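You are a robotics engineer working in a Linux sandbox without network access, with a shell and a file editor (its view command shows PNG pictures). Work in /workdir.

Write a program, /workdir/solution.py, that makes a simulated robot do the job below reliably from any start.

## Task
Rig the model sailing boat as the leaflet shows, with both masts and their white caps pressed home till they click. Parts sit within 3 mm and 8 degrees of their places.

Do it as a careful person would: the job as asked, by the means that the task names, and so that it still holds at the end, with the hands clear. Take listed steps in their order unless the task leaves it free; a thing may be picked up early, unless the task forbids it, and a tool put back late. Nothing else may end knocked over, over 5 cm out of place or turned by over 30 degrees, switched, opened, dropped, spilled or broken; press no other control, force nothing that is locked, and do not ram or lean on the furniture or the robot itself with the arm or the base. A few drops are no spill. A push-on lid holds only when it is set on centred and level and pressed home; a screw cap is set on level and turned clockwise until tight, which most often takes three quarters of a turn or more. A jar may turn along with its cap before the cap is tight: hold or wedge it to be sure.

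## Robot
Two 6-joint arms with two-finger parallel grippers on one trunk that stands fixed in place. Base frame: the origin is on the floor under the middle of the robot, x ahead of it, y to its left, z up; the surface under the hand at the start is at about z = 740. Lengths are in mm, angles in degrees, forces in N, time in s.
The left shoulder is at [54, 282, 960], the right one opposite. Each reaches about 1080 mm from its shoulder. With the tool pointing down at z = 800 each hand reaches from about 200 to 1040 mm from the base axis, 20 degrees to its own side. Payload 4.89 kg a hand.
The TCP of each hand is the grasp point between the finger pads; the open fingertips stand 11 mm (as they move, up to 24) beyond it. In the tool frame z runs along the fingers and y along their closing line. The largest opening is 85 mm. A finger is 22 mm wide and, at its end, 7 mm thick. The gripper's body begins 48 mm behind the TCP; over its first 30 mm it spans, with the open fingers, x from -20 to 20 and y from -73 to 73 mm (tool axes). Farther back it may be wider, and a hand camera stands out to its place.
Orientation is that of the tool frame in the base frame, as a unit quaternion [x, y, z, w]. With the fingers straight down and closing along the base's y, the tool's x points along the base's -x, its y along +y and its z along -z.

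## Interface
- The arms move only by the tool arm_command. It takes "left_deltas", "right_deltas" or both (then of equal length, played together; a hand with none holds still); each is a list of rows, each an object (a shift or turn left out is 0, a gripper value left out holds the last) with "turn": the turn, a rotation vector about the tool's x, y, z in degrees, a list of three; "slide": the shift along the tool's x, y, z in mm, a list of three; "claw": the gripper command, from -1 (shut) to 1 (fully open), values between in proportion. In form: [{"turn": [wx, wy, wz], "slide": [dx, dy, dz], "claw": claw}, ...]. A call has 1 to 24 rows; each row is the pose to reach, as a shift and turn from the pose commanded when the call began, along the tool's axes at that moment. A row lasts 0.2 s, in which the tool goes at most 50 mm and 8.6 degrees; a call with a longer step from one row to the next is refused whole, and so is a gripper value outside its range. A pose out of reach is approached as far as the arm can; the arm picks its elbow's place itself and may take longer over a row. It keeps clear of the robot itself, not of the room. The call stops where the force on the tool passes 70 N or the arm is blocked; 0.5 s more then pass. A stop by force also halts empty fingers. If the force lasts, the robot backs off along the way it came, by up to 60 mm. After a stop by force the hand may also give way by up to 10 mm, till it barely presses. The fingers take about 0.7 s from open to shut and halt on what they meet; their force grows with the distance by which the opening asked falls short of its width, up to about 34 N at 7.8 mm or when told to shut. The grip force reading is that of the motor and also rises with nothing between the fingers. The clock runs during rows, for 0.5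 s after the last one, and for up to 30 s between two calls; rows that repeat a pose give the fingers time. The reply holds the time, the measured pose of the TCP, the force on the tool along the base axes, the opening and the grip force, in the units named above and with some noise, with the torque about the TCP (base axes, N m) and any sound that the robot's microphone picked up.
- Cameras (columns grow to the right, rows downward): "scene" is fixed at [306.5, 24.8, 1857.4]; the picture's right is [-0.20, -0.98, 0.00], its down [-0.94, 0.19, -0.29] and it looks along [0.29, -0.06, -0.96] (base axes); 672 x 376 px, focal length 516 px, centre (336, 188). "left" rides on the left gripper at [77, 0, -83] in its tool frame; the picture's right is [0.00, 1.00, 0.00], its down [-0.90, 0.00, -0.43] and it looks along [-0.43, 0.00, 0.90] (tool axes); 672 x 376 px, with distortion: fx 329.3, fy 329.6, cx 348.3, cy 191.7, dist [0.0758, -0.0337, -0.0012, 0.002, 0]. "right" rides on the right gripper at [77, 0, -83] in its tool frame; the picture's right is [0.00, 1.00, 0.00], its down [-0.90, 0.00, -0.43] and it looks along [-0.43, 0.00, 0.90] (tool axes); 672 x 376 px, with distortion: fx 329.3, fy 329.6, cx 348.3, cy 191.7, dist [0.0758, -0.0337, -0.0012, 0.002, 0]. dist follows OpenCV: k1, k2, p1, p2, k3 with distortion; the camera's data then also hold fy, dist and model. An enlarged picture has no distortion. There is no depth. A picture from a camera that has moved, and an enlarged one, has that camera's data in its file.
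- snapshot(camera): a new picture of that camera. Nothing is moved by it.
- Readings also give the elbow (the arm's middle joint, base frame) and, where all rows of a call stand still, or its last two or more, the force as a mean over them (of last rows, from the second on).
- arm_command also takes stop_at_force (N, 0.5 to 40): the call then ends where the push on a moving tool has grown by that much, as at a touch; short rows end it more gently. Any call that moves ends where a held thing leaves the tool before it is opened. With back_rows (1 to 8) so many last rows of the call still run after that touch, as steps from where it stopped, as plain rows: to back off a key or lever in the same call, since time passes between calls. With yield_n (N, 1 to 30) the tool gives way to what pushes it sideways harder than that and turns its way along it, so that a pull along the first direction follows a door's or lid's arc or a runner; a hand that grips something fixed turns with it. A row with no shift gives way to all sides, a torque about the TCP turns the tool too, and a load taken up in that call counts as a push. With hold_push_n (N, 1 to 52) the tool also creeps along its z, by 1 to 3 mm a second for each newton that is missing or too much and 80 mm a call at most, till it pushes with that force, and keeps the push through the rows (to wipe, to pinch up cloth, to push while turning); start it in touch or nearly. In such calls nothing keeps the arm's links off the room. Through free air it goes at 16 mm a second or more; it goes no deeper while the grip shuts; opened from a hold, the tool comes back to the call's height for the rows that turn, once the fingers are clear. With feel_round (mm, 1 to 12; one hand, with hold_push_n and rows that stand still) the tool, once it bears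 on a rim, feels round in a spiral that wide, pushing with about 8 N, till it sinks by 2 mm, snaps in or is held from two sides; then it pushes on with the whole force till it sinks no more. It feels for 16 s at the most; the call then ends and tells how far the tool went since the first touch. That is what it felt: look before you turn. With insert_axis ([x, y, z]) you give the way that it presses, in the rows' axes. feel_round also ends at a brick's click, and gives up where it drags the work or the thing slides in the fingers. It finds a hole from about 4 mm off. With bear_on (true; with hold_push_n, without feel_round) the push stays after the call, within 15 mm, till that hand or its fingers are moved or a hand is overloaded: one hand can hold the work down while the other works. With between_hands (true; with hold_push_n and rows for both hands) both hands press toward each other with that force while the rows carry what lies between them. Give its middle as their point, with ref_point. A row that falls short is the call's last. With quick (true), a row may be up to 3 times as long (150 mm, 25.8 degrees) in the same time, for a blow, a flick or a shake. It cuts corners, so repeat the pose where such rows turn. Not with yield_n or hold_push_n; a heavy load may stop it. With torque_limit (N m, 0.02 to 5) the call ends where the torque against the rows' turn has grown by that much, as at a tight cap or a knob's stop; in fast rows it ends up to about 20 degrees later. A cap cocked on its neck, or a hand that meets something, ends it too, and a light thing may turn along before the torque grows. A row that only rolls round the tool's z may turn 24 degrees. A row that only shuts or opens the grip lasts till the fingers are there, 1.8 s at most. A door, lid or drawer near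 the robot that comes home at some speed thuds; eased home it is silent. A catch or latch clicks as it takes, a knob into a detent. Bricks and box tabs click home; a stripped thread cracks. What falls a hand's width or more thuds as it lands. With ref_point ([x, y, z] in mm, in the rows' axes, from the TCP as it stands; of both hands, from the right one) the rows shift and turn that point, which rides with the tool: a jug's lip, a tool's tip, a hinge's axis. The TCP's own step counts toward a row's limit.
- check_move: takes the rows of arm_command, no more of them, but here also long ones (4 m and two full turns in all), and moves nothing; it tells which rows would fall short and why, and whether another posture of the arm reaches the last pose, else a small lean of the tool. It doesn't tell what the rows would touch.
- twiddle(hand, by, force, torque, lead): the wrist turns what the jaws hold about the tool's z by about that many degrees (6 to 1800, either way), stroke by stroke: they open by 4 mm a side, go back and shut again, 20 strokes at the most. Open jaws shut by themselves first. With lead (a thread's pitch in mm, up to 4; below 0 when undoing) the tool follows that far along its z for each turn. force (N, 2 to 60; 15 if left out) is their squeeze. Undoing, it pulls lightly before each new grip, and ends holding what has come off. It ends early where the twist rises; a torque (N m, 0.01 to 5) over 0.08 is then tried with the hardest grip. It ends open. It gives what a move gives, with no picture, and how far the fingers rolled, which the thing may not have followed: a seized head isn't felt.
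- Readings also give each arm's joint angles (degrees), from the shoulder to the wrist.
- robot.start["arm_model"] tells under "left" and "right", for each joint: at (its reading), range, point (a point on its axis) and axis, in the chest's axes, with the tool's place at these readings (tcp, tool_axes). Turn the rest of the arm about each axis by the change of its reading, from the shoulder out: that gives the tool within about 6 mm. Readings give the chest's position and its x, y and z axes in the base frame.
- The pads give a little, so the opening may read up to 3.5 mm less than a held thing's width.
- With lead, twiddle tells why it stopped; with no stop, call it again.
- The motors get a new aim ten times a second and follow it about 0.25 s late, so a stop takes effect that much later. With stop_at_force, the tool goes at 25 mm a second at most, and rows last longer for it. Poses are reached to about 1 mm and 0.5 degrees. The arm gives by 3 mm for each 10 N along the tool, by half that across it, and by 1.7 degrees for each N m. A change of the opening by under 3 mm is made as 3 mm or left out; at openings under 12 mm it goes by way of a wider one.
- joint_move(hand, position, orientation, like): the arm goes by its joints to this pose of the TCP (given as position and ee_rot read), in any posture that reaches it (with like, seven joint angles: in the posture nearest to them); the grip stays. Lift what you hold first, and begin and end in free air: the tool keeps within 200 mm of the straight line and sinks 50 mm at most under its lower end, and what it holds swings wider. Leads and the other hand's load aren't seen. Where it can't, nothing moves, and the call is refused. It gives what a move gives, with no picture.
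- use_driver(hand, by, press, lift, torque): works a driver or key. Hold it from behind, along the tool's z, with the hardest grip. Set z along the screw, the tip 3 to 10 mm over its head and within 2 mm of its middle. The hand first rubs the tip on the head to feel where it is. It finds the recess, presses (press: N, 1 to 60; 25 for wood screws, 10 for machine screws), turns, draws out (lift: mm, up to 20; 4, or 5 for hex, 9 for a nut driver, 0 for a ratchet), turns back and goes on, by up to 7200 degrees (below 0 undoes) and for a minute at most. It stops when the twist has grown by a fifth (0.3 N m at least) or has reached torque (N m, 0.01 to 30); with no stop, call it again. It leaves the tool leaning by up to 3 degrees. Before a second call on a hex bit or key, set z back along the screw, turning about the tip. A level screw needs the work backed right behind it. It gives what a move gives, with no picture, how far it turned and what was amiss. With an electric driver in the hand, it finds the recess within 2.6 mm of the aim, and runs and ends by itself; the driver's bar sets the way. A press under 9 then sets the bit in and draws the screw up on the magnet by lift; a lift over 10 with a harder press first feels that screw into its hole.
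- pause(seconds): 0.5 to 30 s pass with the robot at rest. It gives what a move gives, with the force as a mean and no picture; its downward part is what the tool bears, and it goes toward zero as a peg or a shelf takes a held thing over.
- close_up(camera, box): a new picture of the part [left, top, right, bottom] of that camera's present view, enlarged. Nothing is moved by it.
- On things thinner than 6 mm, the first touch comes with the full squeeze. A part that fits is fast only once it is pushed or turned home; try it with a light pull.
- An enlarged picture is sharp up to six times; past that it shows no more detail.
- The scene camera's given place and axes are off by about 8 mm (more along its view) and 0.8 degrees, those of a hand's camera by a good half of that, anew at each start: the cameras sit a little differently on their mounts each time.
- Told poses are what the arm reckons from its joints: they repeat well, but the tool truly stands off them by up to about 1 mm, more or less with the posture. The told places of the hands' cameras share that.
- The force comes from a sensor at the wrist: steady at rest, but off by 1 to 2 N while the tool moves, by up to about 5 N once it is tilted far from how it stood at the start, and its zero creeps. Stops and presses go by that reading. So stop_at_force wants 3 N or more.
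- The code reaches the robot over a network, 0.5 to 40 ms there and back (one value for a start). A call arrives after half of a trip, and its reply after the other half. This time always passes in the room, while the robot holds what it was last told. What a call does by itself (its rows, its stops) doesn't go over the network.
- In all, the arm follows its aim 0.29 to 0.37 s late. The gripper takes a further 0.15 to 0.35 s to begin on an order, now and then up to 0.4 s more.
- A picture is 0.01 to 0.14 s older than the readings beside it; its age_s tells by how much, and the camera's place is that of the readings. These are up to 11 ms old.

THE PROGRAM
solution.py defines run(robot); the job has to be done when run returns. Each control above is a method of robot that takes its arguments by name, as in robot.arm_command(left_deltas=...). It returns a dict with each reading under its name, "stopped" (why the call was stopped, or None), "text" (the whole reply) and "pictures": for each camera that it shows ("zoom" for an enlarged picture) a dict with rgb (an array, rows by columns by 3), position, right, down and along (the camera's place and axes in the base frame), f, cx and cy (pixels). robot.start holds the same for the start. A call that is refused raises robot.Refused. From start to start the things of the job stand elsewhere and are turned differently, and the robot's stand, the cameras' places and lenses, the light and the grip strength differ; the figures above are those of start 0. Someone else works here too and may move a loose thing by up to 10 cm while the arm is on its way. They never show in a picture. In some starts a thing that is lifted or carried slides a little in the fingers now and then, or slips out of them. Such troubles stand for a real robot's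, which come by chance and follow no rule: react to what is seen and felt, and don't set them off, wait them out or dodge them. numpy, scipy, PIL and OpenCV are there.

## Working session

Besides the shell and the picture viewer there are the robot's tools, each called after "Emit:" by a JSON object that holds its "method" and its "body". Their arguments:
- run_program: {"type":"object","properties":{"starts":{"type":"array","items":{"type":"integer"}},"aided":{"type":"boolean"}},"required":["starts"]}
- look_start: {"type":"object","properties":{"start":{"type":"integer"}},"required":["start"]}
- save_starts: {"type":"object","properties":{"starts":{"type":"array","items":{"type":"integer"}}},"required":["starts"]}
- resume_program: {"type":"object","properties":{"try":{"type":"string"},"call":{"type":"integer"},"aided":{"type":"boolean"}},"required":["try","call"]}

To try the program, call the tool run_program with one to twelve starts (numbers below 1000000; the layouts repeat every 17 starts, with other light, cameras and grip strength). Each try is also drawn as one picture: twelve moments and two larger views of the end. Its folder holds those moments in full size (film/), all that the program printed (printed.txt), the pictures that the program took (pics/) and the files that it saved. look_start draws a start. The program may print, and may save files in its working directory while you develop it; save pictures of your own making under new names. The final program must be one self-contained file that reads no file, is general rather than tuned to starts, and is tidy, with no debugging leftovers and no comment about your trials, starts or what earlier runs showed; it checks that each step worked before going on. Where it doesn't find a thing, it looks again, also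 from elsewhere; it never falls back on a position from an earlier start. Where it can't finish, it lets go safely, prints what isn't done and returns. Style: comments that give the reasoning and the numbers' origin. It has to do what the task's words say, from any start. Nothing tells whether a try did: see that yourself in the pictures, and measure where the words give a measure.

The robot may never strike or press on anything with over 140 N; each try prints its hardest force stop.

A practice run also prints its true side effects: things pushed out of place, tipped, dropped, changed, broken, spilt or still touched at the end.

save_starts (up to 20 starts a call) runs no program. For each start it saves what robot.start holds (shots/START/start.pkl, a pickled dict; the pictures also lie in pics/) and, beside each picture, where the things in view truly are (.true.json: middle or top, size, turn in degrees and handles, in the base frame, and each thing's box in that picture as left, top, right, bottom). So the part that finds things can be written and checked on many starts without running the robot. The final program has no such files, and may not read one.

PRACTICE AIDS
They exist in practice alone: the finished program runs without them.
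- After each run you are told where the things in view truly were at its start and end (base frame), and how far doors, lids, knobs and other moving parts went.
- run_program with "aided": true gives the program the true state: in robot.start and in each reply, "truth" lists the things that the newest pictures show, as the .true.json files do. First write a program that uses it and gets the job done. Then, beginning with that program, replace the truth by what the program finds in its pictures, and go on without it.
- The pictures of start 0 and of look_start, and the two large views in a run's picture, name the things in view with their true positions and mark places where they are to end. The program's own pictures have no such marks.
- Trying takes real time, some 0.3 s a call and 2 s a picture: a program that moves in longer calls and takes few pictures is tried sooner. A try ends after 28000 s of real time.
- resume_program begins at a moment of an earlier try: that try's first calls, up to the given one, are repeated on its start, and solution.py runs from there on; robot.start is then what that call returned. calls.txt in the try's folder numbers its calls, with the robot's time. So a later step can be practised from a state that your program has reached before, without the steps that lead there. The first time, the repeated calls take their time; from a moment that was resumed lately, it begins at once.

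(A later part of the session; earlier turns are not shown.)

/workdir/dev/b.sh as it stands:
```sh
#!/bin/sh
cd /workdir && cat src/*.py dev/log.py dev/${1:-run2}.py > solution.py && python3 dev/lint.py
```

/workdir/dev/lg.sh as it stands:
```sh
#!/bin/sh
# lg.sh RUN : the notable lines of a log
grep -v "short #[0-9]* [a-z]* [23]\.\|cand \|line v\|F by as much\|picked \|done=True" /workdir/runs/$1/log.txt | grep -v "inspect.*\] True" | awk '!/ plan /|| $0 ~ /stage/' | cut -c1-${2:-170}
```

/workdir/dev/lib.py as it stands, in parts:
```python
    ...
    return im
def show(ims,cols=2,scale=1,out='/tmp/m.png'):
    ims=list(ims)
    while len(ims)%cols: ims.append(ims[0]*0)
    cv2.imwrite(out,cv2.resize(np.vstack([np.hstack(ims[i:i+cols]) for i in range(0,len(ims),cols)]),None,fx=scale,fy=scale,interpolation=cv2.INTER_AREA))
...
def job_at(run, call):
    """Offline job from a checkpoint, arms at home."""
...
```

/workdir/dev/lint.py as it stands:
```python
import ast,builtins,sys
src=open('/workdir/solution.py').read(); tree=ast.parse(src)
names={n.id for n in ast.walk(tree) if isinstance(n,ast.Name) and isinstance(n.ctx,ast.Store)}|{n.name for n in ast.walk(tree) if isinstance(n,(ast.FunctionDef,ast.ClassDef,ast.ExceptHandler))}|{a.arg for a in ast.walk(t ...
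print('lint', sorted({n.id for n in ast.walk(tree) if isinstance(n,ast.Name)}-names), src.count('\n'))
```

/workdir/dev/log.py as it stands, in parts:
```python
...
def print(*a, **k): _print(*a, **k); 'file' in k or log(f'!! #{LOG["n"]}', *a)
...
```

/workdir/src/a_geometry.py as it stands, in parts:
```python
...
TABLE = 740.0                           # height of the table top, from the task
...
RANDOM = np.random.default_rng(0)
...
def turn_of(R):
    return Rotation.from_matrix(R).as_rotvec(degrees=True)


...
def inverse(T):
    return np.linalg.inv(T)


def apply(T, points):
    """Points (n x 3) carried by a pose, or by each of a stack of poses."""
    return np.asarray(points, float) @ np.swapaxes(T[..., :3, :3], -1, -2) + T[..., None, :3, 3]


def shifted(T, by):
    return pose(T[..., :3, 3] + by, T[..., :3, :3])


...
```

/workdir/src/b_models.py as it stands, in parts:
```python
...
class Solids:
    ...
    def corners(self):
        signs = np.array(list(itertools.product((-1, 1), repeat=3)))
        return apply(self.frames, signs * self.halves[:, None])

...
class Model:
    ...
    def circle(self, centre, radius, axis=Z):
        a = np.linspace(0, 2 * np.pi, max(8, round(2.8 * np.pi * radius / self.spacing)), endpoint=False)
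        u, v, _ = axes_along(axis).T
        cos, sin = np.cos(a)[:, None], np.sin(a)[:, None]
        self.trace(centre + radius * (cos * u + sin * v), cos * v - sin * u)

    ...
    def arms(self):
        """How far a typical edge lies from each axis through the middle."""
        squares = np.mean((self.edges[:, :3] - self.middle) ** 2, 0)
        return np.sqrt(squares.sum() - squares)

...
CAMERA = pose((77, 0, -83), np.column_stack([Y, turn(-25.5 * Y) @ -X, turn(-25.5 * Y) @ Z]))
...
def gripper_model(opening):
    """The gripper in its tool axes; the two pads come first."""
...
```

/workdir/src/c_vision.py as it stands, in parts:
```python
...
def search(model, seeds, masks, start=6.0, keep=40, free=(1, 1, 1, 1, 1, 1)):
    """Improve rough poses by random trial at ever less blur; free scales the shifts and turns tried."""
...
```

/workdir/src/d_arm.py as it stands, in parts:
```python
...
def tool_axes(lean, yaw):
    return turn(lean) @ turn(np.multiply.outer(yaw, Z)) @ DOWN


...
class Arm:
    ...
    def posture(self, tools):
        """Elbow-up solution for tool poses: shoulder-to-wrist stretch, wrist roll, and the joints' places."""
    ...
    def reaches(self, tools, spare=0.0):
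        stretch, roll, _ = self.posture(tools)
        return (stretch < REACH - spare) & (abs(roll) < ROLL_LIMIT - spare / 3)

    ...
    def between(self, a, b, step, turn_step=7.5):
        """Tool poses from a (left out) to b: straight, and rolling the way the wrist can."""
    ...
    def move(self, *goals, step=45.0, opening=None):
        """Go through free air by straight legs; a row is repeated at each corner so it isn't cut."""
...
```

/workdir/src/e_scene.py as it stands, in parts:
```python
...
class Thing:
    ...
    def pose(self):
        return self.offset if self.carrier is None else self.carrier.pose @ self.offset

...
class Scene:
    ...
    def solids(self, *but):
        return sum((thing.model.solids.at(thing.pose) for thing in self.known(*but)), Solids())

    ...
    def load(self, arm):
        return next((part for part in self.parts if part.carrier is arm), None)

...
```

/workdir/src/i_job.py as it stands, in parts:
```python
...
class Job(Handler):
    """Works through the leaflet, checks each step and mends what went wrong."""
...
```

Emit:
{"method": "run_program", "body": {"starts": [18,20,27,28,30,31,32,33]}}

```text
start 18: the program ran to its end; ended at 1380 s after 730 calls; force stops 0; side effects: none; picture: runs/025_start18/film.png
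truly, at the start (base frame, mm): model boat hull middle [908.0, -16.0, 790.0], turned 94.0 degrees; hiking pole middle [751.0, -453.0, 763.0], turned 88.0 degrees; hiking pole middle [733.0, -418.0, 763.0], turned 90.0 degrees; hiking pole middle [733.0, -386.0, 763.0], turned 90.0 degrees; hiking pole middle [733.0, -354.0, 763.0], turned 90.0 degrees; hiking pole middle [733.0, -322.0, 763.0], turned 90.0 degrees; hiking pole middle [733.0, -290.0, 763.0], turned 90.0 degrees; thwart middle [687.0, -200.0, 761.0], turned 89.0 degrees; thwart middle [685.0, -145.0, 761.0], turned 90.0 degrees; thwart middle [685.0, -89.0, 761.0], turned 90.0 degrees; water keg middle [780.0, -146.0, 758.0], turned 173.0 degrees; water keg middle [763.0, 247.0, 758.0], turned -26.0 degrees; name board middle [685.0, 115.0, 764.0], turned 90.0 degrees; steering oar middle [930.0, 334.0, 782.0], turned 90.0 degrees; mainsail middle [595.0, 287.0, 746.0], turned -38.0 degrees; foresail middle [732.0, 414.0, 776.0], turned -171.0 degrees
truly, at the end (base frame, mm): model boat hull middle [814.0, 83.0, 790.0], turned 98.0 degrees; hiking pole middle [797.0, -51.0, 830.0], turned 98.0 degrees; hiking pole middle [796.0, -19.0, 830.0], turned 98.0 degrees; hiking pole middle [794.0, 13.0, 830.0], turned 98.0 degrees; hiking pole middle [790.0, 45.0, 830.0], turned 98.0 degrees; hiking pole middle [786.0, 76.0, 830.0], turned 98.0 degrees; hiking pole middle [780.0, 108.0, 830.0], turned 97.0 degrees; thwart middle [790.0, 231.0, 828.0], turned 98.0 degrees; thwart middle [801.0, 146.0, 828.0], turned 97.0 degrees; thwart middle [836.0, -122.0, 828.0], turned 98.0 degrees; water keg middle [795.0, 189.0, 821.0], turned -57.0 degrees; water keg middle [830.0, -83.0, 821.0], turned -19.0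 degrees; name board middle [875.0, 90.0, 776.0], turned 97.0 degrees; steering oar middle [843.0, -173.0, 832.0], turned 98.0 degrees; mainsail middle [842.0, 91.0, 905.0], turned 96.0 degrees; foresail middle [816.0, 196.0, 890.0], turned 98.0 degrees
advance: the name board is not where it was
advance: no way was found to grip the name board
The boat is rigged.

start 20: the program ran to its end; ended at 1611 s after 760 calls; force stops 0; side effects: none; picture: runs/025_start20/film.png
truly, at the start (base frame, mm): model boat hull middle [916.0, -92.0, 790.0], turned -80.0 degrees; hiking pole middle [685.0, -508.0, 763.0], turned 93.0 degrees; hiking pole middle [683.0, -468.0, 763.0], turned 90.0 degrees; hiking pole middle [683.0, -436.0, 763.0], turned 90.0 degrees; hiking pole middle [683.0, -404.0, 763.0], turned 90.0 degrees; hiking pole middle [683.0, -372.0, 763.0], turned 90.0 degrees; hiking pole middle [683.0, -340.0, 763.0], turned 90.0 degrees; thwart middle [637.0, -239.0, 761.0], turned 88.0 degrees; thwart middle [635.0, -195.0, 761.0], turned 90.0 degrees; thwart middle [633.0, -134.0, 761.0], turned 89.0 degrees; water keg middle [769.0, 146.0, 758.0], turned 6.0 degrees; water keg middle [733.0, -294.0, 758.0], turned -23.0 degrees; name board middle [635.0, 65.0, 764.0], turned 90.0 degrees; steering oar middle [880.0, 284.0, 782.0], turned 90.0 degrees; mainsail middle [667.0, 273.0, 851.0], turned 90.0 degrees; foresail middle [794.0, 295.0, 837.0], turned 90.0 degrees
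truly, at the end (base frame, mm): model boat hull middle [851.0, -131.0, 790.0], turned -83.0 degrees; hiking pole middle [869.0, 4.0, 830.0], turned -83.0 degrees; hiking pole middle [870.0, -29.0, 830.0], turned -83.0 degrees; hiking pole middle [872.0, -60.0, 830.0], turned -83.0 degrees; hiking pole middle [876.0, -92.0, 830.0], turned -83.0 degrees; hiking pole middle [880.0, -124.0, 830.0], turned -83.0 degrees; hiking pole middle [885.0, -155.0, 830.0], turned -83.0 degrees; thwart middle [874.0, -278.0, 828.0], turned -83.0 degrees; thwart middle [864.0, -194.0, 828.0], turned 96.0 degrees; thwart middle [831.0, 75.0, 828.0], turned -83.0 degrees; water keg middle [837.0, 35.0, 821.0], turned 168.0 degrees; water keg middle [869.0, -236.0, 821.0], turned -5.0 degrees; name board middle [635.0, 65.0, 764.0], turned 90.0 degrees; steering oar middle [825.0, 126.0, 832.0], turned -83.0 degrees; mainsail middle [823.0, -138.0, 905.0], turned -84.0 degrees; foresail middle [846.0, -244.0, 890.0], turned -82.0 degrees
advance: no way was found to grip the name board
advance: no way was found to grip the name board
advance: no way was found to grip the name board
advance: no way was found to grip the name board
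advance: no way was found to grip the name board
advance: no way was found to grip the name board
advance: no way was found to grip the name board
advance: no way was found to grip the name board
advance: no way was found to grip the name board
advance: no way was found to grip the name board
Not done: name board

start 27: the program ran to its end; ended at 1381 s after 796 calls; force stops 0; side effects: none; picture: runs/025_start27/film.png
truly, at the start (base frame, mm): model boat hull middle [675.0, 66.0, 790.0], turned 90.0 degrees; hiking pole middle [534.0, -350.0, 763.0], turned 90.0 degrees; hiking pole middle [534.0, -318.0, 763.0], turned 90.0 degrees; hiking pole middle [534.0, -286.0, 763.0], turned 90.0 degrees; hiking pole middle [534.0, -254.0, 763.0], turned 90.0 degrees; hiking pole middle [534.0, -222.0, 763.0], turned 90.0 degrees; hiking pole middle [534.0, -190.0, 763.0], turned 90.0 degrees; thwart middle [480.0, -91.0, 761.0], turned 94.0 degrees; thwart middle [485.0, -45.0, 761.0], turned 90.0 degrees; thwart middle [484.0, 51.0, 751.0], turned 93.0 degrees; water keg middle [543.0, 200.0, 758.0], turned -30.0 degrees; water keg middle [379.0, 311.0, 758.0], turned -109.0 degrees; name board middle [485.0, 215.0, 764.0], turned 90.0 degrees; steering oar middle [730.0, 434.0, 782.0], turned 90.0 degrees; mainsail middle [495.0, 446.0, 773.0], turned 70.0 degrees; foresail middle [644.0, 445.0, 837.0], turned 90.0 degrees
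truly, at the end (base frame, mm): model boat hull middle [675.0, 66.0, 790.0], turned 90.0 degrees; hiking pole middle [642.0, -65.0, 830.0], turned 90.0 degrees; hiking pole middle [644.0, -33.0, 830.0], turned 90.0 degrees; hiking pole middle [646.0, 0.0, 830.0], turned 90.0 degrees; hiking pole middle [647.0, 31.0, 830.0], turned 90.0 degrees; hiking pole middle [647.0, 63.0, 830.0], turned 91.0 degrees; hiking pole middle [645.0, 95.0, 830.0], turned 90.0 degrees; thwart middle [670.0, 215.0, 828.0], turned 91.0 degrees; thwart middle [670.0, 130.0, 828.0], turned 90.0 degrees; thwart middle [671.0, -141.0, 828.0], turned 90.0 degrees; water keg middle [670.0, 173.0, 821.0], turned 126.0 degrees; water keg middle [317.0, 355.0, 758.0], turned -94.0 degrees; name board middle [737.0, 65.0, 776.0], turned 90.0 degrees; steering oar middle [671.0, -192.0, 832.0], turned 90.0 degrees; mainsail middle [705.0, 70.0, 905.0], turned 90.0 degrees; foresail middle [693.0, 178.0, 890.0], turned 91.0 degrees
advance: the aft keg is not where it was
advance: the left arm fell short of its goal
advance: the left arm fell short of its goal
advance: the left arm fell short of its goal
advance: the left arm fell short of its goal
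advance: the left arm fell short of its goal
advance: the left arm fell short of its goal
advance: the left arm fell short of its goal
advance: the left arm fell short of its goal
advance: the left arm fell short of its goal
Not done: aft keg

start 28: the program ran to its end; ended at 1537 s after 763 calls; force stops 0; side effects: none; picture: runs/025_start28/film.png
truly, at the start (base frame, mm): model boat hull middle [856.0, -25.0, 790.0], turned 91.0 degrees; hiking pole middle [683.0, -400.0, 763.0], turned 90.0 degrees; hiking pole middle [683.0, -368.0, 763.0], turned 90.0 degrees; hiking pole middle [683.0, -336.0, 763.0], turned 90.0 degrees; hiking pole middle [683.0, -304.0, 763.0], turned 90.0 degrees; hiking pole middle [683.0, -272.0, 763.0], turned 90.0 degrees; hiking pole middle [680.0, -237.0, 763.0], turned 90.0 degrees; thwart middle [629.0, -139.0, 761.0], turned 88.0 degrees; thwart middle [635.0, -95.0, 761.0], turned 90.0 degrees; thwart middle [635.0, -39.0, 761.0], turned 90.0 degrees; water keg middle [728.0, -99.0, 758.0], turned -55.0 degrees; water keg middle [563.0, -289.0, 758.0], turned 158.0 degrees; name board middle [635.0, 165.0, 764.0], turned 90.0 degrees; steering oar middle [880.0, 384.0, 782.0], turned 90.0 degrees; mainsail middle [667.0, 373.0, 851.0], turned 90.0 degrees; foresail middle [1052.0, 379.0, 746.0], turned -140.0 degrees
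truly, at the end (base frame, mm): model boat hull middle [782.0, 31.0, 790.0], turned 94.0 degrees; hiking pole middle [758.0, -101.0, 830.0], turned 95.0 degrees; hiking pole middle [759.0, -69.0, 830.0], turned 95.0 degrees; hiking pole middle [758.0, -38.0, 830.0], turned 94.0 degrees; hiking pole middle [756.0, -5.0, 830.0], turned 95.0 degrees; hiking pole middle [753.0, 26.0, 830.0], turned 94.0 degrees; hiking pole middle [749.0, 58.0, 830.0], turned 94.0 degrees; thwart middle [765.0, 179.0, 828.0], turned 94.0 degrees; thwart middle [772.0, 94.0, 828.0], turned 95.0 degrees; thwart middle [793.0, -175.0, 828.0], turned 94.0 degrees; water keg middle [789.0, -134.0, 821.0], turned -44.0 degrees; water keg middle [769.0, 138.0, 821.0], turned -149.0 degrees; name board middle [843.0, 35.0, 776.0], turned 94.0 degrees; steering oar middle [797.0, -226.0, 832.0], turned 94.0 degrees; mainsail middle [812.0, 39.0, 905.0], turned 95.0 degrees; foresail middle [790.0, 143.0, 890.0], turned 93.0 degrees
advance: the left arm was stopped on its way
advance: the foresail is not where it was
advance: the foresail is not where it was
advance: the foresail is not where it was
The boat is rigged.

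start 30: the program ran to its end; ended at 1493 s after 799 calls; force stops 0; side effects: none; picture: runs/025_start30/film.png
truly, at the start (base frame, mm): model boat hull middle [603.0, 43.0, 790.0], turned -91.0 degrees; hiking pole middle [766.0, 450.0, 763.0], turned -90.0 degrees; hiking pole middle [766.0, 418.0, 763.0], turned -90.0 degrees; hiking pole middle [766.0, 386.0, 763.0], turned -90.0 degrees; hiking pole middle [766.0, 354.0, 763.0], turned -90.0 degrees; hiking pole middle [766.0, 322.0, 763.0], turned -90.0 degrees; hiking pole middle [771.0, 280.0, 763.0], turned -90.0 degrees; thwart middle [815.0, 201.0, 761.0], turned -90.0 degrees; thwart middle [813.0, 158.0, 761.0], turned -91.0 degrees; thwart middle [815.0, 89.0, 761.0], turned -90.0 degrees; water keg middle [848.0, -135.0, 766.0], turned 5.0 degrees; water keg middle [745.0, 109.0, 758.0], turned 68.0 degrees; name board middle [815.0, -115.0, 764.0], turned -90.0 degrees; steering oar middle [570.0, -334.0, 782.0], turned -90.0 degrees; mainsail middle [848.0, -320.0, 750.0], turned 166.0 degrees; foresail middle [764.0, -461.0, 746.0], turned 128.0 degrees
truly, at the end (base frame, mm): model boat hull middle [604.0, 43.0, 790.0], turned -91.0 degrees; hiking pole middle [640.0, 173.0, 830.0], turned -91.0 degrees; hiking pole middle [637.0, 141.0, 830.0], turned -91.0 degrees; hiking pole middle [634.0, 108.0, 830.0], turned -91.0 degrees; hiking pole middle [632.0, 77.0, 830.0], turned -91.0 degrees; hiking pole middle [633.0, 45.0, 830.0], turned -91.0 degrees; hiking pole middle [634.0, 13.0, 830.0], turned -90.0 degrees; thwart middle [607.0, -107.0, 828.0], turned -91.0 degrees; thwart middle [608.0, -21.0, 828.0], turned -90.0 degrees; thwart middle [612.0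, 249.0, 828.0], turned -91.0 degrees; water keg middle [608.0, -64.0, 821.0], turned 159.0 degrees; water keg middle [611.0, 209.0, 821.0], turned -121.0 degrees; name board middle [543.0, 45.0, 776.0], turned -91.0 degrees; steering oar middle [613.0, 301.0, 832.0], turned -91.0 degrees; mainsail middle [574.0, 38.0, 905.0], turned -91.0 degrees; foresail middle [586.0, -68.0, 890.0], turned -92.0 degrees
advance: the steering oar is not where it was
Not done: steering oar

start 31: the program ran to its end; ended at 1375 s after 766 calls; force stops 0; side effects: none; picture: runs/025_start31/film.png
truly, at the start (base frame, mm): model boat hull middle [568.0, -91.0, 790.0], turned -89.0 degrees; hiking pole middle [702.0, 359.0, 763.0], turned -87.0 degrees; hiking pole middle [716.0, 318.0, 763.0], turned -90.0 degrees; hiking pole middle [716.0, 286.0, 763.0], turned -90.0 degrees; hiking pole middle [716.0, 254.0, 763.0], turned -90.0 degrees; hiking pole middle [716.0, 222.0, 763.0], turned -90.0 degrees; hiking pole middle [716.0, 190.0, 763.0], turned -90.0 degrees; thwart middle [765.0, 101.0, 761.0], turned -90.0 degrees; thwart middle [764.0, 35.0, 761.0], turned -88.0 degrees; thwart middle [765.0, -11.0, 761.0], turned -90.0 degrees; water keg middle [694.0, -208.0, 758.0], turned 122.0 degrees; water keg middle [677.0, -366.0, 758.0], turned -116.0 degrees; name board middle [765.0, -215.0, 764.0], turned -90.0 degrees; steering oar middle [520.0, -434.0, 782.0], turned -90.0 degrees; mainsail middle [860.0, -497.0, 747.0], turned -110.0 degrees; foresail middle [473.0, -472.0, 748.0], turned -106.0 degrees
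truly, at the end (base frame, mm): model boat hull middle [568.0, -91.0, 790.0], turned -89.0 degrees; hiking pole middle [597.0, 41.0, 830.0], turned -89.0 degrees; hiking pole middle [596.0, 9.0, 830.0], turned -88.0 degrees; hiking pole middle [595.0, -23.0, 830.0], turned -88.0 degrees; hiking pole middle [595.0, -55.0, 830.0], turned -88.0 degrees; hiking pole middle [597.0, -87.0, 830.0], turned -89.0 degrees; hiking pole middle [599.0, -119.0, 830.0], turned -88.0 degrees; thwart middle [576.0, -240.0, 828.0], turned -88.0 degrees; thwart middle [574.0, -154.0, 828.0], turned -89.0 degrees; thwart middle [568.0, 116.0, 828.0], turned -89.0 degrees; water keg middle [569.0, 76.0, 821.0], turned 26.0 degrees; water keg middle [575.0, -197.0, 821.0], turned 162.0 degrees; name board middle [716.0, -238.0, 748.0], turned -90.0 degrees; steering oar middle [567.0, 167.0, 832.0], turned -89.0 degrees; mainsail middle [539.0, -96.0, 905.0], turned -89.0 degrees; foresail middle [553.0, -202.0, 890.0], turned -88.0 degrees
advance: the right arm was stopped on its way
advance: the name board is not where it was
advance: the name board is not where it was
advance: the name board is not where it was
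advance: the name board is not where it was
advance: the name board is not where it was
advance: the name board is not where it was
advance: the name board is not where it was
advance: the name board is not where it was
advance: the name board is not where it was
advance: the aft keg is not where it was
advance: the right arm was stopped on its way
Not done: name board

start 32: the program ran to its end; ended at 2722 s after 1445 calls; force stops 0; side effects: none; picture: runs/025_start32/film.png
truly, at the start (base frame, mm): model boat hull middle [531.0, 72.0, 790.0], turned -89.0 degrees; hiking pole middle [716.0, 450.0, 763.0], turned -90.0 degrees; hiking pole middle [716.0, 418.0, 763.0], turned -90.0 degrees; hiking pole middle [716.0, 386.0, 763.0], turned -90.0 degrees; hiking pole middle [716.0, 354.0, 763.0], turned -90.0 degrees; hiking pole middle [716.0, 322.0, 763.0], turned -90.0 degrees; hiking pole middle [716.0, 290.0, 763.0], turned -90.0 degrees; thwart middle [770.0, 175.0, 761.0], turned -93.0 degrees; thwart middle [763.0, 131.0, 761.0], turned -91.0 degrees; thwart middle [765.0, 89.0, 761.0], turned -90.0 degrees; water keg middle [645.0, -47.0, 758.0], turned -136.0 degrees; water keg middle [837.0, -298.0, 758.0], turned -109.0 degrees; name board middle [765.0, -115.0, 764.0], turned -90.0 degrees; steering oar middle [520.0, -334.0, 782.0], turned -90.0 degrees; mainsail middle [734.0, -323.0, 851.0], turned -90.0 degrees; foresail middle [606.0, -345.0, 837.0], turned -90.0 degrees
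truly, at the end (base frame, mm): model boat hull middle [532.0, 72.0, 790.0], turned -88.0 degrees; hiking pole middle [562.0, 204.0, 830.0], turned -89.0 degrees; hiking pole middle [559.0, 172.0, 830.0], turned -88.0 degrees; hiking pole middle [559.0, 140.0, 830.0], turned -89.0 degrees; hiking pole middle [559.0, 108.0, 830.0], turned -88.0 degrees; hiking pole middle [560.0, 76.0, 830.0], turned -89.0 degrees; hiking pole middle [563.0, 44.0, 830.0], turned -88.0 degrees; thwart middle [541.0, -77.0, 828.0], turned -89.0 degrees; thwart middle [539.0, 8.0, 828.0], turned -89.0 degrees; thwart middle [531.0, 279.0, 828.0], turned -88.0 degrees; water keg middle [540.0, -34.0, 821.0], turned 173.0 degrees; water keg middle [532.0, 238.0, 821.0], turned -55.0 degrees; name board middle [470.0, 72.0, 776.0], turned -88.0 degrees; steering oar middle [530.0, 330.0, 832.0], turned -88.0 degrees; mainsail middle [368.0, 4.0, 752.0], turned -83.0 degrees; foresail middle [518.0, -39.0, 890.0], turned -89.0 degrees
advance: the left arm was stopped on its way
advance: the left arm was stopped on its way
advance: the left arm fell short of its goal
advance: the left arm fell short of its goal
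advance: no way was found to grip the name board
advance: the fingers missed the name board
advance: the foresail's cap does not go into its place
advance: the foresail's cap does not go into its place
advance: row 1 steps farther than a row can; nothing moved
advance: row 1 steps farther than a row can; nothing moved
advance: row 1 steps farther than a row can; nothing moved
advance: the foresail's cap does not go into its place
put_by: row 1 steps farther than a row can; nothing moved
put_by: row 1 steps farther than a row can; nothing moved
Not done: steering oar, foresail's cap

start 33: the program ran to its end; ended at 2615 s after 1664 calls; force stops 0; side effects: none; picture: runs/025_start33/film.png
truly, at the start (base frame, mm): model boat hull middle [608.0, 27.0, 790.0], turned -90.0 degrees; hiking pole middle [766.0, 450.0, 763.0], turned -90.0 degrees; hiking pole middle [766.0, 418.0, 763.0], turned -90.0 degrees; hiking pole middle [766.0, 386.0, 763.0], turned -90.0 degrees; hiking pole middle [766.0, 354.0, 763.0], turned -90.0 degrees; hiking pole middle [766.0, 322.0, 763.0], turned -90.0 degrees; hiking pole middle [766.0, 290.0, 763.0], turned -90.0 degrees; thwart middle [817.0, 194.0, 761.0], turned -79.0 degrees; thwart middle [815.0, 145.0, 761.0], turned -90.0 degrees; thwart middle [818.0, 84.0, 761.0], turned -89.0 degrees; water keg middle [718.0, -75.0, 758.0], turned -141.0 degrees; water keg middle [726.0, 160.0, 758.0], turned -129.0 degrees; name board middle [815.0, -115.0, 764.0], turned -90.0 degrees; steering oar middle [570.0, -334.0, 782.0], turned -90.0 degrees; mainsail middle [887.0, -305.0, 748.0], turned -33.0 degrees; foresail middle [656.0, -345.0, 837.0], turned -90.0 degrees
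truly, at the end (base frame, mm): model boat hull middle [608.0, 27.0, 790.0], turned -90.0 degrees; hiking pole middle [642.0, 158.0, 830.0], turned -90.0 degrees; hiking pole middle [640.0, 126.0, 830.0], turned -90.0 degrees; hiking pole middle [637.0, 94.0, 830.0], turned -90.0 degrees; hiking pole middle [637.0, 62.0, 830.0], turned -90.0 degrees; hiking pole middle [637.0, 30.0, 830.0], turned -90.0 degrees; hiking pole middle [638.0, -2.0, 830.0], turned -90.0 degrees; thwart middle [612.0, -122.0, 828.0], turned -90.0 degrees; thwart middle [613.0, -37.0, 828.0], turned -90.0 degrees; thwart middle [613.0, 233.0, 828.0], turned -90.0 degrees; water keg middle [612.0, -80.0, 821.0], turned 167.0 degrees; water keg middle [614.0, 193.0, 821.0], turned 81.0 degrees; name board middle [546.0, 28.0, 776.0], turned -90.0 degrees; steering oar middle [614.0, 285.0, 832.0], turned -90.0 degrees; mainsail middle [579.0, 23.0, 905.0], turned -91.0 degrees; foresail middle [590.0, -84.0, 890.0], turned -90.0 degrees
advance: the name board slipped out of the fingers
advance: the fingers missed the aft keg
advance: the left arm was stopped on its way
advance: the foresail was not found
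advance: the foresail was not found
advance: the foresail was not found
advance: the foresail was not found
Not done: steering oar
```

```bash
cd /workdir; echo ==20; grep -v "short #" runs/025_start20/log.txt | awk '/== stock/{f=1} f{print; n++} n>9{exit}' | cut -c1-140; grep "cand name board" runs/025_start20/log.txt | head -2|cut -c1-140; echo ==27;  grep  "aft keg\|short #.* left [0-9][0-9]" runs/025_start27/log.txt | head -9 | cut -c1-190; echo ==30; grep -v "short #\|line v" runs/025_start30/log.txt | grep "steering oar" | cut -c1-140; echo ==31; grep -v "short #" runs/025_start31/log.txt | awk '/== stock/{f=1} f{print; n++} n>17{exit}' | cut -c1-140
```

```text
==20
== stock bias [-0.07  1.21  0.37] call 73 t=165
  hull [ 855.5 -129.   740.7] yaw -83.2 tilt 0.3
!! #91 advance: no way was found to grip the name board
  hull [ 855.4 -129.2  740.7] yaw -83.2 tilt 0.4
== recovered call 101 t=235
  cand name board v45-46  []  0.3s
  cand name board v45-46 any [0.63 0.63 0.62] [658.9 305.3 743.3] yaw -0.0 tilt 90.0 2.2s
!! #106 advance: no way was found to grip the name board
  hull [ 855.9 -129.5  740.7] yaw -83.3 tilt 0.3
== recovered call 115 t=273
  cand name board v0-19  [0.63] [634.1  64.8 764. ] yaw 90.1 tilt 0.1 1.2s
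  cand name board v0-19 any [0.86 0.62 0.6 ] [660.7 306.1 743. ] yaw 179.9 tilt 90.0 5.1s
==27
  cand aft keg v0-19  []  0.1s
  cand aft keg v0-19 any [0.86 0.87 0.86] [379.9 311.4 760.2] yaw -55.2 tilt 0.0 2.7s
  cand aft keg v74-75  [0.87 0.87] [380.6 311.  758.2] yaw -30.7 tilt 0.0 0.4s
  cand aft keg v74-75 any [0.87 0.87 0.88] [380.6 311.  758.2] yaw 119.9 tilt 180.0 1.9s
 plan aft keg cost 0 0s right pt [-0. -0. -7.] w22 c0 tilt 0  right pt [-0. -0. -7.] w22 c0 tilt 0
  cand aft keg v101-101  [0. 0.] [380.6 311.  758.2] yaw 120.0 tilt 180.0 0.2s
!! #195 advance: the aft keg is not where it was
  cand aft keg v106-107  [0.   0.01 0.01] [380.6 311.  758.2] yaw 119.9 tilt 180.0 0.3s
  cand aft keg v106-107 any [0.11 0.   0.02] [371.6 271.6 759.6] yaw 79.4 tilt 132.2 0.2s
==30
  cand steering oar v0-19  [0.8] [ 571.  -386.   780.5] yaw -89.8 tilt 2.7 1.1s
 plan steering oar cost 2 0s right pt [ 0.  0. 24.] w16 c0 tilt 14  right pt [ 0.  0. 24.] w16 c0 tilt 15
  cand steering oar v161-161  [0.81] [ 570.5 -386.9  781.6] yaw -90.3 tilt 2.6 0.4s
 picked steering oar #373 o15.9
  inspect steering oar v169+  0.68/0.71 [-1.2  0.2  1.  -0.1 -1.8 -0. ] True 
== steering oar done=True call 391 t=729
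  cand steering oar v235-236  [0.81] [609.9 248.2 833.1] yaw -90.4 tilt 4.8 0.4s
  inspect steering oar v234 REFOUND 0.73 [-0.8  0.1 -0.   0.3 -8.5  0.2] False 
 plan steering oar cost 0 0s left pt [ 0.  0. 24.] w16 c0 tilt 5  left pt [ 0.  0. 24.] w16 c0 tilt 4
  cand steering oar v237-237  [0.73 0.74 0.73] [610.1 250.6 831.1] yaw -90.4 tilt 0.0 0.3s
 picked steering oar #581 o15.9
  cand steering oar v247-248  [0.74 0.75] [612.  249.4 833.6] yaw -90.2 tilt 0.0 0.5s
  inspect steering oar v245+ REFOUND 0.44/0.37 [-1.1  0.4  0.8  0.2 -3.2  0.4] True 
== steering oar done=True call 605 t=1128
  cand steering oar v263-264  [0.77 0.72 0.67] [612.6 248.4 833.8] yaw -89.7 tilt 6.1 0.5s
  inspect steering oar v262 REFOUND 0.70 [-0.9  1.6  0.3  4.3 -9.4  1. ] False 
 plan steering oar cost 0 0s left pt [ 0.  0. 24.] w16 c0 tilt 6  left pt [ 0.  0. 24.] w16 c0 tilt 5
  cand steering oar v265-265  [0.76 0.71 0.76] [610.9 249.1 834. ] yaw -90.6 tilt 6.2 0.2s
 picked steering oar #647 o16.5
  cand steering oar v275-276  [0.78 0.43] [612.9 248.7 832.5] yaw -90.4 tilt 4.7 0.6s
  inspect steering oar v273+ REFOUND 0.72/0.63 [-1.   0.6 -0.4  0.5 -9.1  0.1] False 
== steering oar done=False call 670 t=1252
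 plan steering oar cost 0 0s left pt [ 0.  0. 24.] w16 c0 tilt 5  left pt [ 0.  0. 24.] w16 c0 tilt 4
  cand steering oar v277-277  [0.8  0.74] [613.  249.8 834.4] yaw -90.5 tilt 5.6 0.3s
 picked steering oar #677 o15.9
  cand steering oar v287-288  [0.69 0.76 0.7 ] [613.6 249.6 834.9] yaw -90.3 tilt 6.0 0.6s
  inspect steering oar v285+ REFOUND 0.59/0.30 [-1.5  0.2  2.1  0.8  2.2  0.6] False 
== steering oar done=False call 700 t=1308
 plan steering oar cost 0 0s left pt [ 0.  0. 24.] w16 c0 tilt 6  left pt [ 0.  0. 24.] w16 c0 tilt 4
  cand steering oar v289-289  [0.83] [613.  251.4 836.8] yaw -90.5 tilt 3.7 0.3s
!! #702 advance: the steering oar is not where it was
  cand steering oar v303-304  [0.81 0.5 ] [613.3 248.5 834. ] yaw -90.6 tilt 5.2 0.5s
 plan steering oar cost 0 0s left pt [ 0.  0. 24.] w16 c0 tilt 5  left pt [ 0.  0. 24.] w16 c0 tilt 5
  cand steering oar v305-305  [0.81 0.75 0.68] [613.1 249.5 834.4] yaw -90.8 tilt 5.7 0.3s
 picked steering oar #743 o15.9
  inspect steering oar v313+  0.63/0.69 [-1.2 -0.  -0.1  0.7  0.9  0.6] True 
== steering oar done=True call 761 t=1424
  cand steering oar v329-330  [0.79] [613.  248.  833.6] yaw -90.4 tilt 4.9 0.6s
  inspect steering oar v328 REFOUND 0.79 [-0.9  0.4 -0.2  2.  -9.9  0.2] False 
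!! #799 Not done: steering oar
==31
== stock bias [-0.36 -0.66 -0.09] call 72 t=165
 plan name board cost 8 0s right pt [49.  0. 14.] w6 c0 tilt 0  right pt [49.  0. 14.] w6 c0 tilt 6
  cand name board v38-38  [0.88] [ 765.6 -214.7  764. ] yaw -90.1 tilt 0.1 0.3s
 picked name board #78 o6.1
   #80  [764.5, -264.1, 921.0] F[-0.2, -0.3, 0.0] o0.0 the held thing left the tool; the commanded pose is now the 
!! #80 advance: the right arm was stopped on its way
  hull [572.7 -88.9 740.4] yaw -88.7 tilt 0.1
== recovered call 88 t=195
  cand name board v42-43  [0.66 0.62 0.57] [ 772.7 -216.7  756. ] yaw -90.2 tilt 0.0 1.1s
 plan name board cost 8 0s right pt [49.  0. 14.] w6 c0 tilt 0  right pt [49.  0. 14.] w6 c0 tilt 6
  cand name board v44-44  [0.88 0.87] [ 759.1 -201.4  770.4] yaw -89.7 tilt 7.4 0.3s
!! #94 advance: the name board is not where it was
  hull [572.8 -88.7 740.5] yaw -88.7 tilt 0.0
== recovered call 102 t=218
  cand name board v48-49  [0.68] [ 773.2 -217.8  764. ] yaw -90.1 tilt 0.0 0.9s
 plan name board cost 8 0s right pt [49.  0. 14.] w6 c0 tilt 0  right pt [49.  0. 14.] w6 c0 tilt 6
  cand name board v50-50  [0.9  0.82 0.74] [ 773.4 -201.8  771.9] yaw -90.1 tilt 0.1 0.2s
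!! #108 advance: the name board is not where it was
```

```bash
cd /workdir && echo ==27; grep -v "short #[0-9]* [a-z]* [23]\.\|  hull" runs/025_start27/log.txt | awk '/#195 adv/{f=1} f{print; n++} n>19{exit}' | cut -c1-190 | tail -14; echo ==32;  dev/lg.sh 025_start32 170 | grep -v "  hull\|== recov" | head -64
```

```text
==27
   short #215 left 21.1 [ 265.61  327.43 1025.86] 755.0 [[48.0, 412.0, 1243.0], [122.0, 301.0, 1243.0], [204.0, 355.0, 1258.0]]
!! #215 advance: the left arm fell short of its goal
  inspect name board v112  0.90 [ 0.4 -0.6 -0.8  3.9  1.4  0.1] True 
== recovered call 225 t=380
  cand aft keg v113-114  [0.11 0.   0.04] [356.3 321.8 763.3] yaw 135.0 tilt 143.3 0.3s
  cand aft keg v113-114 any [0.12 0.   0.09] [354.9 319.6 760.3] yaw 172.5 tilt 141.8 0.2s
   short #232 left 24.6 [ 269.81  330.13 1026.76] 749.0 [[58.0, 419.0, 1249.0], [133.0, 308.0, 1249.0], [215.0, 364.0, 1260.0]]
   short #233 left 24.5 [ 269.71  330.43 1026.96] 749.0 [[58.0, 419.0, 1249.0], [133.0, 308.0, 1249.0], [215.0, 364.0, 1260.0]]
!! #233 advance: the left arm fell short of its goal
  inspect name board v119  0.87 [ 0.4 -0.7 -0.6  3.9  1.6  0.1] True 
== recovered call 243 t=412
  cand aft keg v120-121  [0.12 0.11 0.1 ] [355.1 323.2 761. ] yaw 80.4 tilt 147.2 0.4s
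  cand aft keg v120-121 any [0.09 0.   0.06] [355.6 318.  760.1] yaw 79.9 tilt 145.8 0.3s
   short #250 left 26.0 [ 271.21  329.03 1026.16] 751.0 [[59.0, 419.0, 1247.0], [132.0, 308.0, 1247.0], [215.0, 363.0, 1259.0]]
==32
   short #45 left 4.3 [ 447.2   -1.8 1020.5] 578.0 [[366.0, 109.0, 1213.0], [271.0, 15.0, 1213.0], [340.0, -55.0, 1231.0]]
== stock bias [0.26 0.82 0.05] call 73 t=167
   #247  [685.0, 296.1, 914.9] F[-0.9, 0.4, 0.1] o0.0 the held thing left the tool; the commanded pose is now the  heard: thud
!! #247 advance: the left arm was stopped on its way
   #438  [536.9, 7.9, 999.1] F[0.1, 0.8, 9.8] o12.0 
   #439  [537.3, 8.2, 998.9] F[-0.4, 0.5, 18.1] o12.0 
   #440  [537.4, 9.6, 997.7] F[0.7, 3.7, 23.3] o12.0  heard: snap
   #441  [537.4, 9.7, 997.7] F[1.3, 3.7, 9.3] o12.0 
   #468  [538.9, -75.9, 969.4] F[-0.9, 1.1, 11.3] o12.0 
   #469  [539.0, -75.6, 968.5] F[0.8, 0.7, 15.1] o12.0  heard: snap
   #470  [539.0, -75.6, 968.5] F[2.2, 1.3, 6.2] o12.0 
   #498  [532.0, 5.5, 1026.2] F[-2.3, -1.0, 8.8] o17.6  heard: snap
   #513  [438.7, -99.1, 903.8] F[0.0, 0.3, -0.1] o0.0 the held thing left the tool; the commanded pose is now the  heard: thud
!! #513 advance: the left arm was stopped on its way
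  inspect steering oar v227 REFOUND 0.80 [-0.6  0.3  0.1  0.1 -9.4 -0.1] False 
  inspect steering oar v238+ REFOUND 0.69/0.68 [-1.1  0.2  0.4  0.4 -8.2  0.3] False 
== steering oar done=False call 579 t=1063
  inspect steering oar v250+ REFOUND 0.61/0.65 [-0.3 -0.1  0.7  0.6 -8.9  0.3] False 
== steering oar done=False call 608 t=1111
  inspect steering oar v262+ REFOUND 0.66/0.62 [-1.   0.3  0.2  0.2 -7.5  0.3] False 
== steering oar done=False call 637 t=1160
  inspect steering oar v274+ REFOUND 0.70/0.75 [-0.5 -0.2  0.3  0.4 -8.1  0.2] False 
== steering oar done=False call 666 t=1208
  inspect steering oar v286+ REFOUND 0.72/0.58 [-0.9  0.2  0.3  0.1 -7.   0.3] False 
== steering oar done=False call 694 t=1256
  inspect steering oar v298+ REFOUND 0.60/0.54 [-1.   0.5  0.5  0.  -6.8  0.3] False 
== steering oar done=False call 721 t=1303
  inspect steering oar v310+ REFOUND 0.76/0.49 [-1.   0.2  0.5  0.1 -6.5  0.3] False 
== steering oar done=False call 748 t=1351
   short #785 left 88.6 [ 269.76 -128.88  976.75] 593.0 [[242.0, -29.0, 1185.0], [119.0, -79.0, 1185.0], [157.0, -171.0, 1186.0]]
!! #785 advance: the left arm fell short of its goal
   short #787 left 58.5 [ 269.06 -130.08  978.05] 592.0 [[242.0, -29.0, 1186.0], [118.0, -79.0, 1186.0], [156.0, -172.0, 1188.0]]
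   short #837 left 87.2 [ 270.26 -130.28  976.75] 594.0 [[243.0, -31.0, 1185.0], [119.0, -81.0, 1185.0], [157.0, -173.0, 1186.0]]
!! #837 advance: the left arm fell short of its goal
   short #839 left 60.1 [ 270.16 -130.08  976.75] 593.0 [[243.0, -30.0, 1185.0], [119.0, -80.0, 1185.0], [157.0, -173.0, 1186.0]]
  inspect name board v355 REFOUND 0.75 [ 1.2  4.4  0.  12.1  3.9  0.4] False 
!! #884 advance: no way was found to grip the name board
   #939  [490.7, 0.8, 1022.2] F[-0.3, 1.3, -0.7] o11.2  heard: pop, thud
!! #954 advance: the fingers missed the name board
   short #1037 right 5.2 [ 936.64 -431.92  861.35] 777.0 [[813.0, -545.0, 1102.0], [835.0, -413.0, 1102.0], [933.0, -430.0, 1103.0]]
   #1118 feel [542.5, -78.7, 1008.4] F[2.2, 1.0, 8.5] o16.4 
   short #1121 left 4.7 [ 540.16  -74.98 1009.35] 649.0 [[537.0, 92.0, 1253.0], [462.0, -18.0, 1253.0], [544.0, -74.0, 1251.0]]
   #1128 feel [542.8, -78.7, 1008.4] F[2.0, 1.8, 7.7] o16.4 
   short #1131 left 4.1 [ 540.56  -75.08 1010.05] 649.0 [[538.0, 95.0, 1253.0], [464.0, -16.0, 1253.0], [546.0, -72.0, 1252.0]]
   #1138 feel [545.3, -74.3, 1008.5] F[-3.6, 2.4, 9.0] o16.4 
   short #1141 left 4.5 [ 542.56  -75.58 1009.45] 649.0 [[538.0, 93.0, 1252.0], [463.0, -17.0, 1252.0], [545.0, -74.0, 1251.0]]
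!! #1141 advance: the foresail's cap does not go into its place
   #1176 feel [541.9, -79.3, 1007.7] F[1.8, 2.1, 8.2] o16.4 
   short #1179 left 4.1 [ 539.66  -75.78 1009.15] 647.0 [[534.0, 89.0, 1251.0], [457.0, -21.0, 1251.0], [539.0, -78.0, 1251.0]]
   #1186 feel [544.5, -74.3, 1007.6] F[-3.6, 3.1, 9.0] o16.4 
   short #1189 left 4.3 [ 542.76  -75.78 1008.65] 648.0 [[536.0, 90.0, 1251.0], [460.0, -19.0, 1251.0], [542.0, -76.0, 1251.0]]
   #1196 feel [541.9, -79.0, 1007.6] F[1.8, 1.7, 7.9] o16.4 
   short #1199 left 4.6 [ 539.46  -75.28 1008.75] 647.0 [[535.0, 91.0, 1251.0], [459.0, -18.0, 1251.0], [541.0, -75.0, 1251.0]]
!! #1199 advance: the foresail's cap does not go into its place
 plan foresail's cap cost 53 6s left pt [0. 0. 8.] w18 c0 tilt 0 stage [343.3  94.8 740. ] yaw -164.9 tilt 0.0 
   short #1212 left 413.9 [ 248.26  501.12 1149.55] 751.0 [[84.0, 470.0, 1391.0], [204.0, 412.0, 1391.0], [247.0, 501.0, 1392.0]]
!! #1213 advance: row 1 steps farther than a row can; nothing moved
 plan foresail's cap cost 59 6s left pt [0. 0. 8.] w18 c0 tilt 0 stage [337.1 -52.1 740. ] yaw -68.4 tilt 0.0 
   short #1224 left 467.5 [ 247.26  501.82 1149.55] 751.0 [[84.0, 470.0, 1392.0], [204.0, 412.0, 1392.0], [247.0, 502.0, 1392.0]]
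!! #1225 advance: row 1 steps farther than a row can; nothing moved
 plan foresail's cap cost 65 5s left pt [0. 0. 8.] w18 c0 tilt 0 stage [ 368.5 -124.1  740. ] yaw -110.5 tilt 0.0 
   short #1236 left 466.2 [ 246.76  501.92 1149.75] 752.0 [[83.0, 470.0, 1392.0], [204.0, 412.0, 1392.0], [247.0, 502.0, 1392.0]]
!! #1237 advance: row 1 steps farther than a row can; nothing moved
 plan foresail's cap cost 71 6s left pt [0. 0. 8.] w18 c0 tilt 0 stage [553.1 490.2 740. ] yaw -64.9 tilt 0.0 
```

```bash
cd /workdir/dev && cat > run5.py <<'EOF'
def run(robot):
    j=Job(robot); out=[]
    for arm in j.arms: arm.move(shifted(arm.tool, (TABLE + 390 - arm.tool[2, 3]) * Z), arm.home, opening=60)
    for n in range(900):
        a=j.arms[n%3==0]
        while True:
            T=pose(RANDOM.uniform((150,-350,760),(480,620,1150))*(1,a.sign,1),tool_axes(RANDOM.normal(size=3)*(20,20,0),RANDOM.uniform(-180,180)))
            mid=pose((520,a.sign*250,1100),T[:3,:3]); low=pose((max(520,T[0,3]),T[1,3],T[2,3]),T[:3,:3])
            tools=np.vstack([a.between(a.tool,mid,150,40),a.between(mid,low,200),a.between(low,T,max(12,(520-T[0,3])/13))])
            if len(tools)<=24 and a.reaches(tools).all(): break
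        rel=inverse(a.tool)@tools
        r=robot.check_move(**{a.side+'_deltas':[{"slide": t[:3, 3].tolist(), "turn": turn_of(t[:3, :3]).tolist()} for t in rel]})
        out.append((a.side,tools,r['text'],[k for k in r]))
    pickle.dump(out,open('probe.pkl','wb'))
EOF
./b.sh run5
```

```text
lint [] 2417
```

Emit:
{"method": "run_program", "body": {"starts": [17]}}

```text
start 17: the program ran to its end; ended at 44 s after 902 calls; force stops 0; side effects: none; picture: runs/026_start17/film.png
truly, at the start (base frame, mm): model boat hull middle [575.0, -16.0, 790.0], turned -90.0 degrees; hiking pole middle [716.0, 400.0, 763.0], turned -90.0 degrees; hiking pole middle [716.0, 368.0, 763.0], turned -90.0 degrees; hiking pole middle [716.0, 336.0, 763.0], turned -90.0 degrees; hiking pole middle [716.0, 304.0, 763.0], turned -90.0 degrees; hiking pole middle [716.0, 272.0, 763.0], turned -90.0 degrees; hiking pole middle [716.0, 240.0, 763.0], turned -90.0 degrees; thwart middle [763.0, 146.0, 761.0], turned -85.0 degrees; thwart middle [765.0, 95.0, 761.0], turned -90.0 degrees; thwart middle [762.0, 47.0, 761.0], turned -91.0 degrees; water keg middle [693.0, -142.0, 751.0], turned 88.0 degrees; water keg middle [726.0, -213.0, 766.0], turned 154.0 degrees; name board middle [765.0, -165.0, 764.0], turned -90.0 degrees; steering oar middle [520.0, -384.0, 782.0], turned -90.0 degrees; mainsail middle [777.0, -371.0, 750.0], turned 179.0 degrees; foresail middle [606.0, -395.0, 837.0], turned -90.0 degrees
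truly, at the end (base frame, mm): model boat hull middle [575.0, -16.0, 790.0], turned -90.0 degrees; hiking pole middle [716.0, 400.0, 763.0], turned -90.0 degrees; hiking pole middle [716.0, 368.0, 763.0], turned -90.0 degrees; hiking pole middle [716.0, 336.0, 763.0], turned -90.0 degrees; hiking pole middle [716.0, 304.0, 763.0], turned -90.0 degrees; hiking pole middle [716.0, 272.0, 763.0], turned -90.0 degrees; hiking pole middle [716.0, 240.0, 763.0], turned -90.0 degrees; thwart middle [763.0, 146.0, 761.0], turned -85.0 degrees; thwart middle [765.0, 95.0, 761.0], turned -90.0 degrees; thwart middle [762.0, 47.0, 761.0], turned -91.0 degrees; water keg middle [693.0, -142.0, 751.0], turned 88.0 degrees; water keg middle [726.0, -213.0, 766.0], turned 154.0 degrees; name board middle [765.0, -165.0, 764.0], turned -90.0 degrees; steering oar middle [520.0, -384.0, 782.0], turned -90.0 degrees; mainsail middle [777.0, -371.0, 750.0], turned 179.0 degrees; foresail middle [606.0, -395.0, 837.0], turned -90.0 degrees
```

```bash
cd /workdir/dev && cat > q.py <<'EOF'
from lib import *
import re,collections
D=pickle.load(open('/workdir/runs/026_start17/probe.pkl','rb')); print(D[0][3])
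C=collections.defaultdict(list)
for d in D: C[re.sub(r'[-\d., \[\]]+',' ',d[2].split('\n')[0].split(';')[0])[:110]].append(d)
for k,v in sorted(C.items(),key=lambda x:-len(x[1]))[:6]: print(len(v),v[0][2][:420].replace('\n',' | '))
EOF
python3 q.py
```

```text
['stopped', 'text', 'every row is in reach', 'pictures']
789 every row is in reach
33 left hand would fall short: row 15, 16, 17, 18, 19 (row 15: the arm would meet the other arm; short by 26.0 mm and 0.0 degrees; no clear posture reaches the last pose from here)
22 left hand would fall short: row 6, 7, 8, 9, 10, 11, 12, 13, 14, 15, 16, 17, 18 (row 6: joint 6 at its end (1 is at the shoulder); short by 3.0 mm and 14.0 degrees; another posture of the arm reaches the last pose)
19 left hand would fall short: row 16, 17 (row 16: the arm would meet the robot's body; short by 9.0 mm and 0.0 degrees; no clear posture reaches the last pose from here; it does with the tool turned by [0.0, 14.0, -4.0] degrees about the base axes)
16 right hand would fall short: row 17, 18 (row 17: the arm would meet the other arm; short by 19.0 mm and 0.0 degrees; no clear posture reaches the last pose from here; it does with the tool turned by [-2.0, 14.0, -6.0] degrees about the base axes)
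14 right hand would fall short: row 17 (row 17: the arm would meet the robot's body; short by 5.0 mm and 0.0 degrees; no clear posture reaches the last pose from here; it does with the tool turned by [2.0, 15.0, -1.0] degrees about the base axes)
```

```bash
cd /workdir/dev && cat > q.py <<'EOF'
from lib import *
import re,collections
D=pickle.load(open('/workdir/runs/026_start17/probe.pkl','rb')); j=job_at('025s32',73)
print(j.arms[0].base)
rows=[]
for side,tools,text,_ in D:
    a=j.arms[side=='right']; m=re.search(r'\(row (\d+): ([^;]*); short by ([\d.]+)',text)
    if m and 'joint' in m[2]: continue
    n=int(m[1])-1 if m else len(tools)-1
    T=tools[n]; J=a.posture(T)[2]; hand=apply(T,gripper_model(60).solids.corners().reshape(-1,3)[:-24]); cam=(T@CAMERA)[:3,3]
    P=np.vstack([J[2:],T[:3,3],cam])*(1,a.sign,1)
    rows.append((m[2] if m else 'ok',float(m[3]) if m else 0,P,a.posture(T)[0],a.sign,T))
pickle.dump(rows,open('/tmp/rows.pkl','wb'))
print(collections.Counter(r[0] for r in rows))
im=np.full((620,1300,3),255,np.uint8)
for why,s,P,_,_,_ in rows:
    c=(170,170,170) if why=='ok' else (0,0,255) if 'body' in why else (255,0,0) if 'other' in why else (0,160,0)
    for k,p in enumerate(P[1:]):
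        if why=='ok' or p[0]==P[1:,0].min():
            cv2.circle(im,(int(400-p[1]*.6),int(600-p[0]*1.2)),2 if why=='ok' else 4,c,-1); cv2.circle(im,(int(1300-(1500-p[2])*.7),int(600-p[0]*1.2)),2 if why=='ok' else 4,c,-1)
for x in range(0,500,100): cv2.putText(im,str(x),(0,600-int(x*1.2)),0,.5,(0,0,0))
for y in range(-400,700,200): cv2.putText(im,str(y),(int(400-y*.6),615),0,.5,(0,0,0))
for z in range(800,1500,100): cv2.putText(im,str(z),(int(1300-(1500-z)*.7),615),0,.5,(0,0,0))
cv2.imwrite('/tmp/m.png',im)
for r in rows:
    if 'body' not in r[0] and 'other' not in r[0] and r[0]!='ok': print(r[0],r[1],r[2].round().tolist())
EOF
python3 q.py | cut -c1-260
```

```text
[ 59.9 420.  960.2]
Counter({'ok': 789, 'the arm would meet the other arm': 49, "the arm would meet the robot's body": 33, "the arm can't take that pose from this posture": 1})
the arm can't take that pose from this posture 19.0 [[-350.0, 389.0, 1068.0], [-17.0, 421.0, 1272.0], [-5.0, 288.0, 1272.0], [86.0, 296.0, 1311.0], [173.0, 358.0, 1093.0], [123.0, 410.0, 1181.0]]
```

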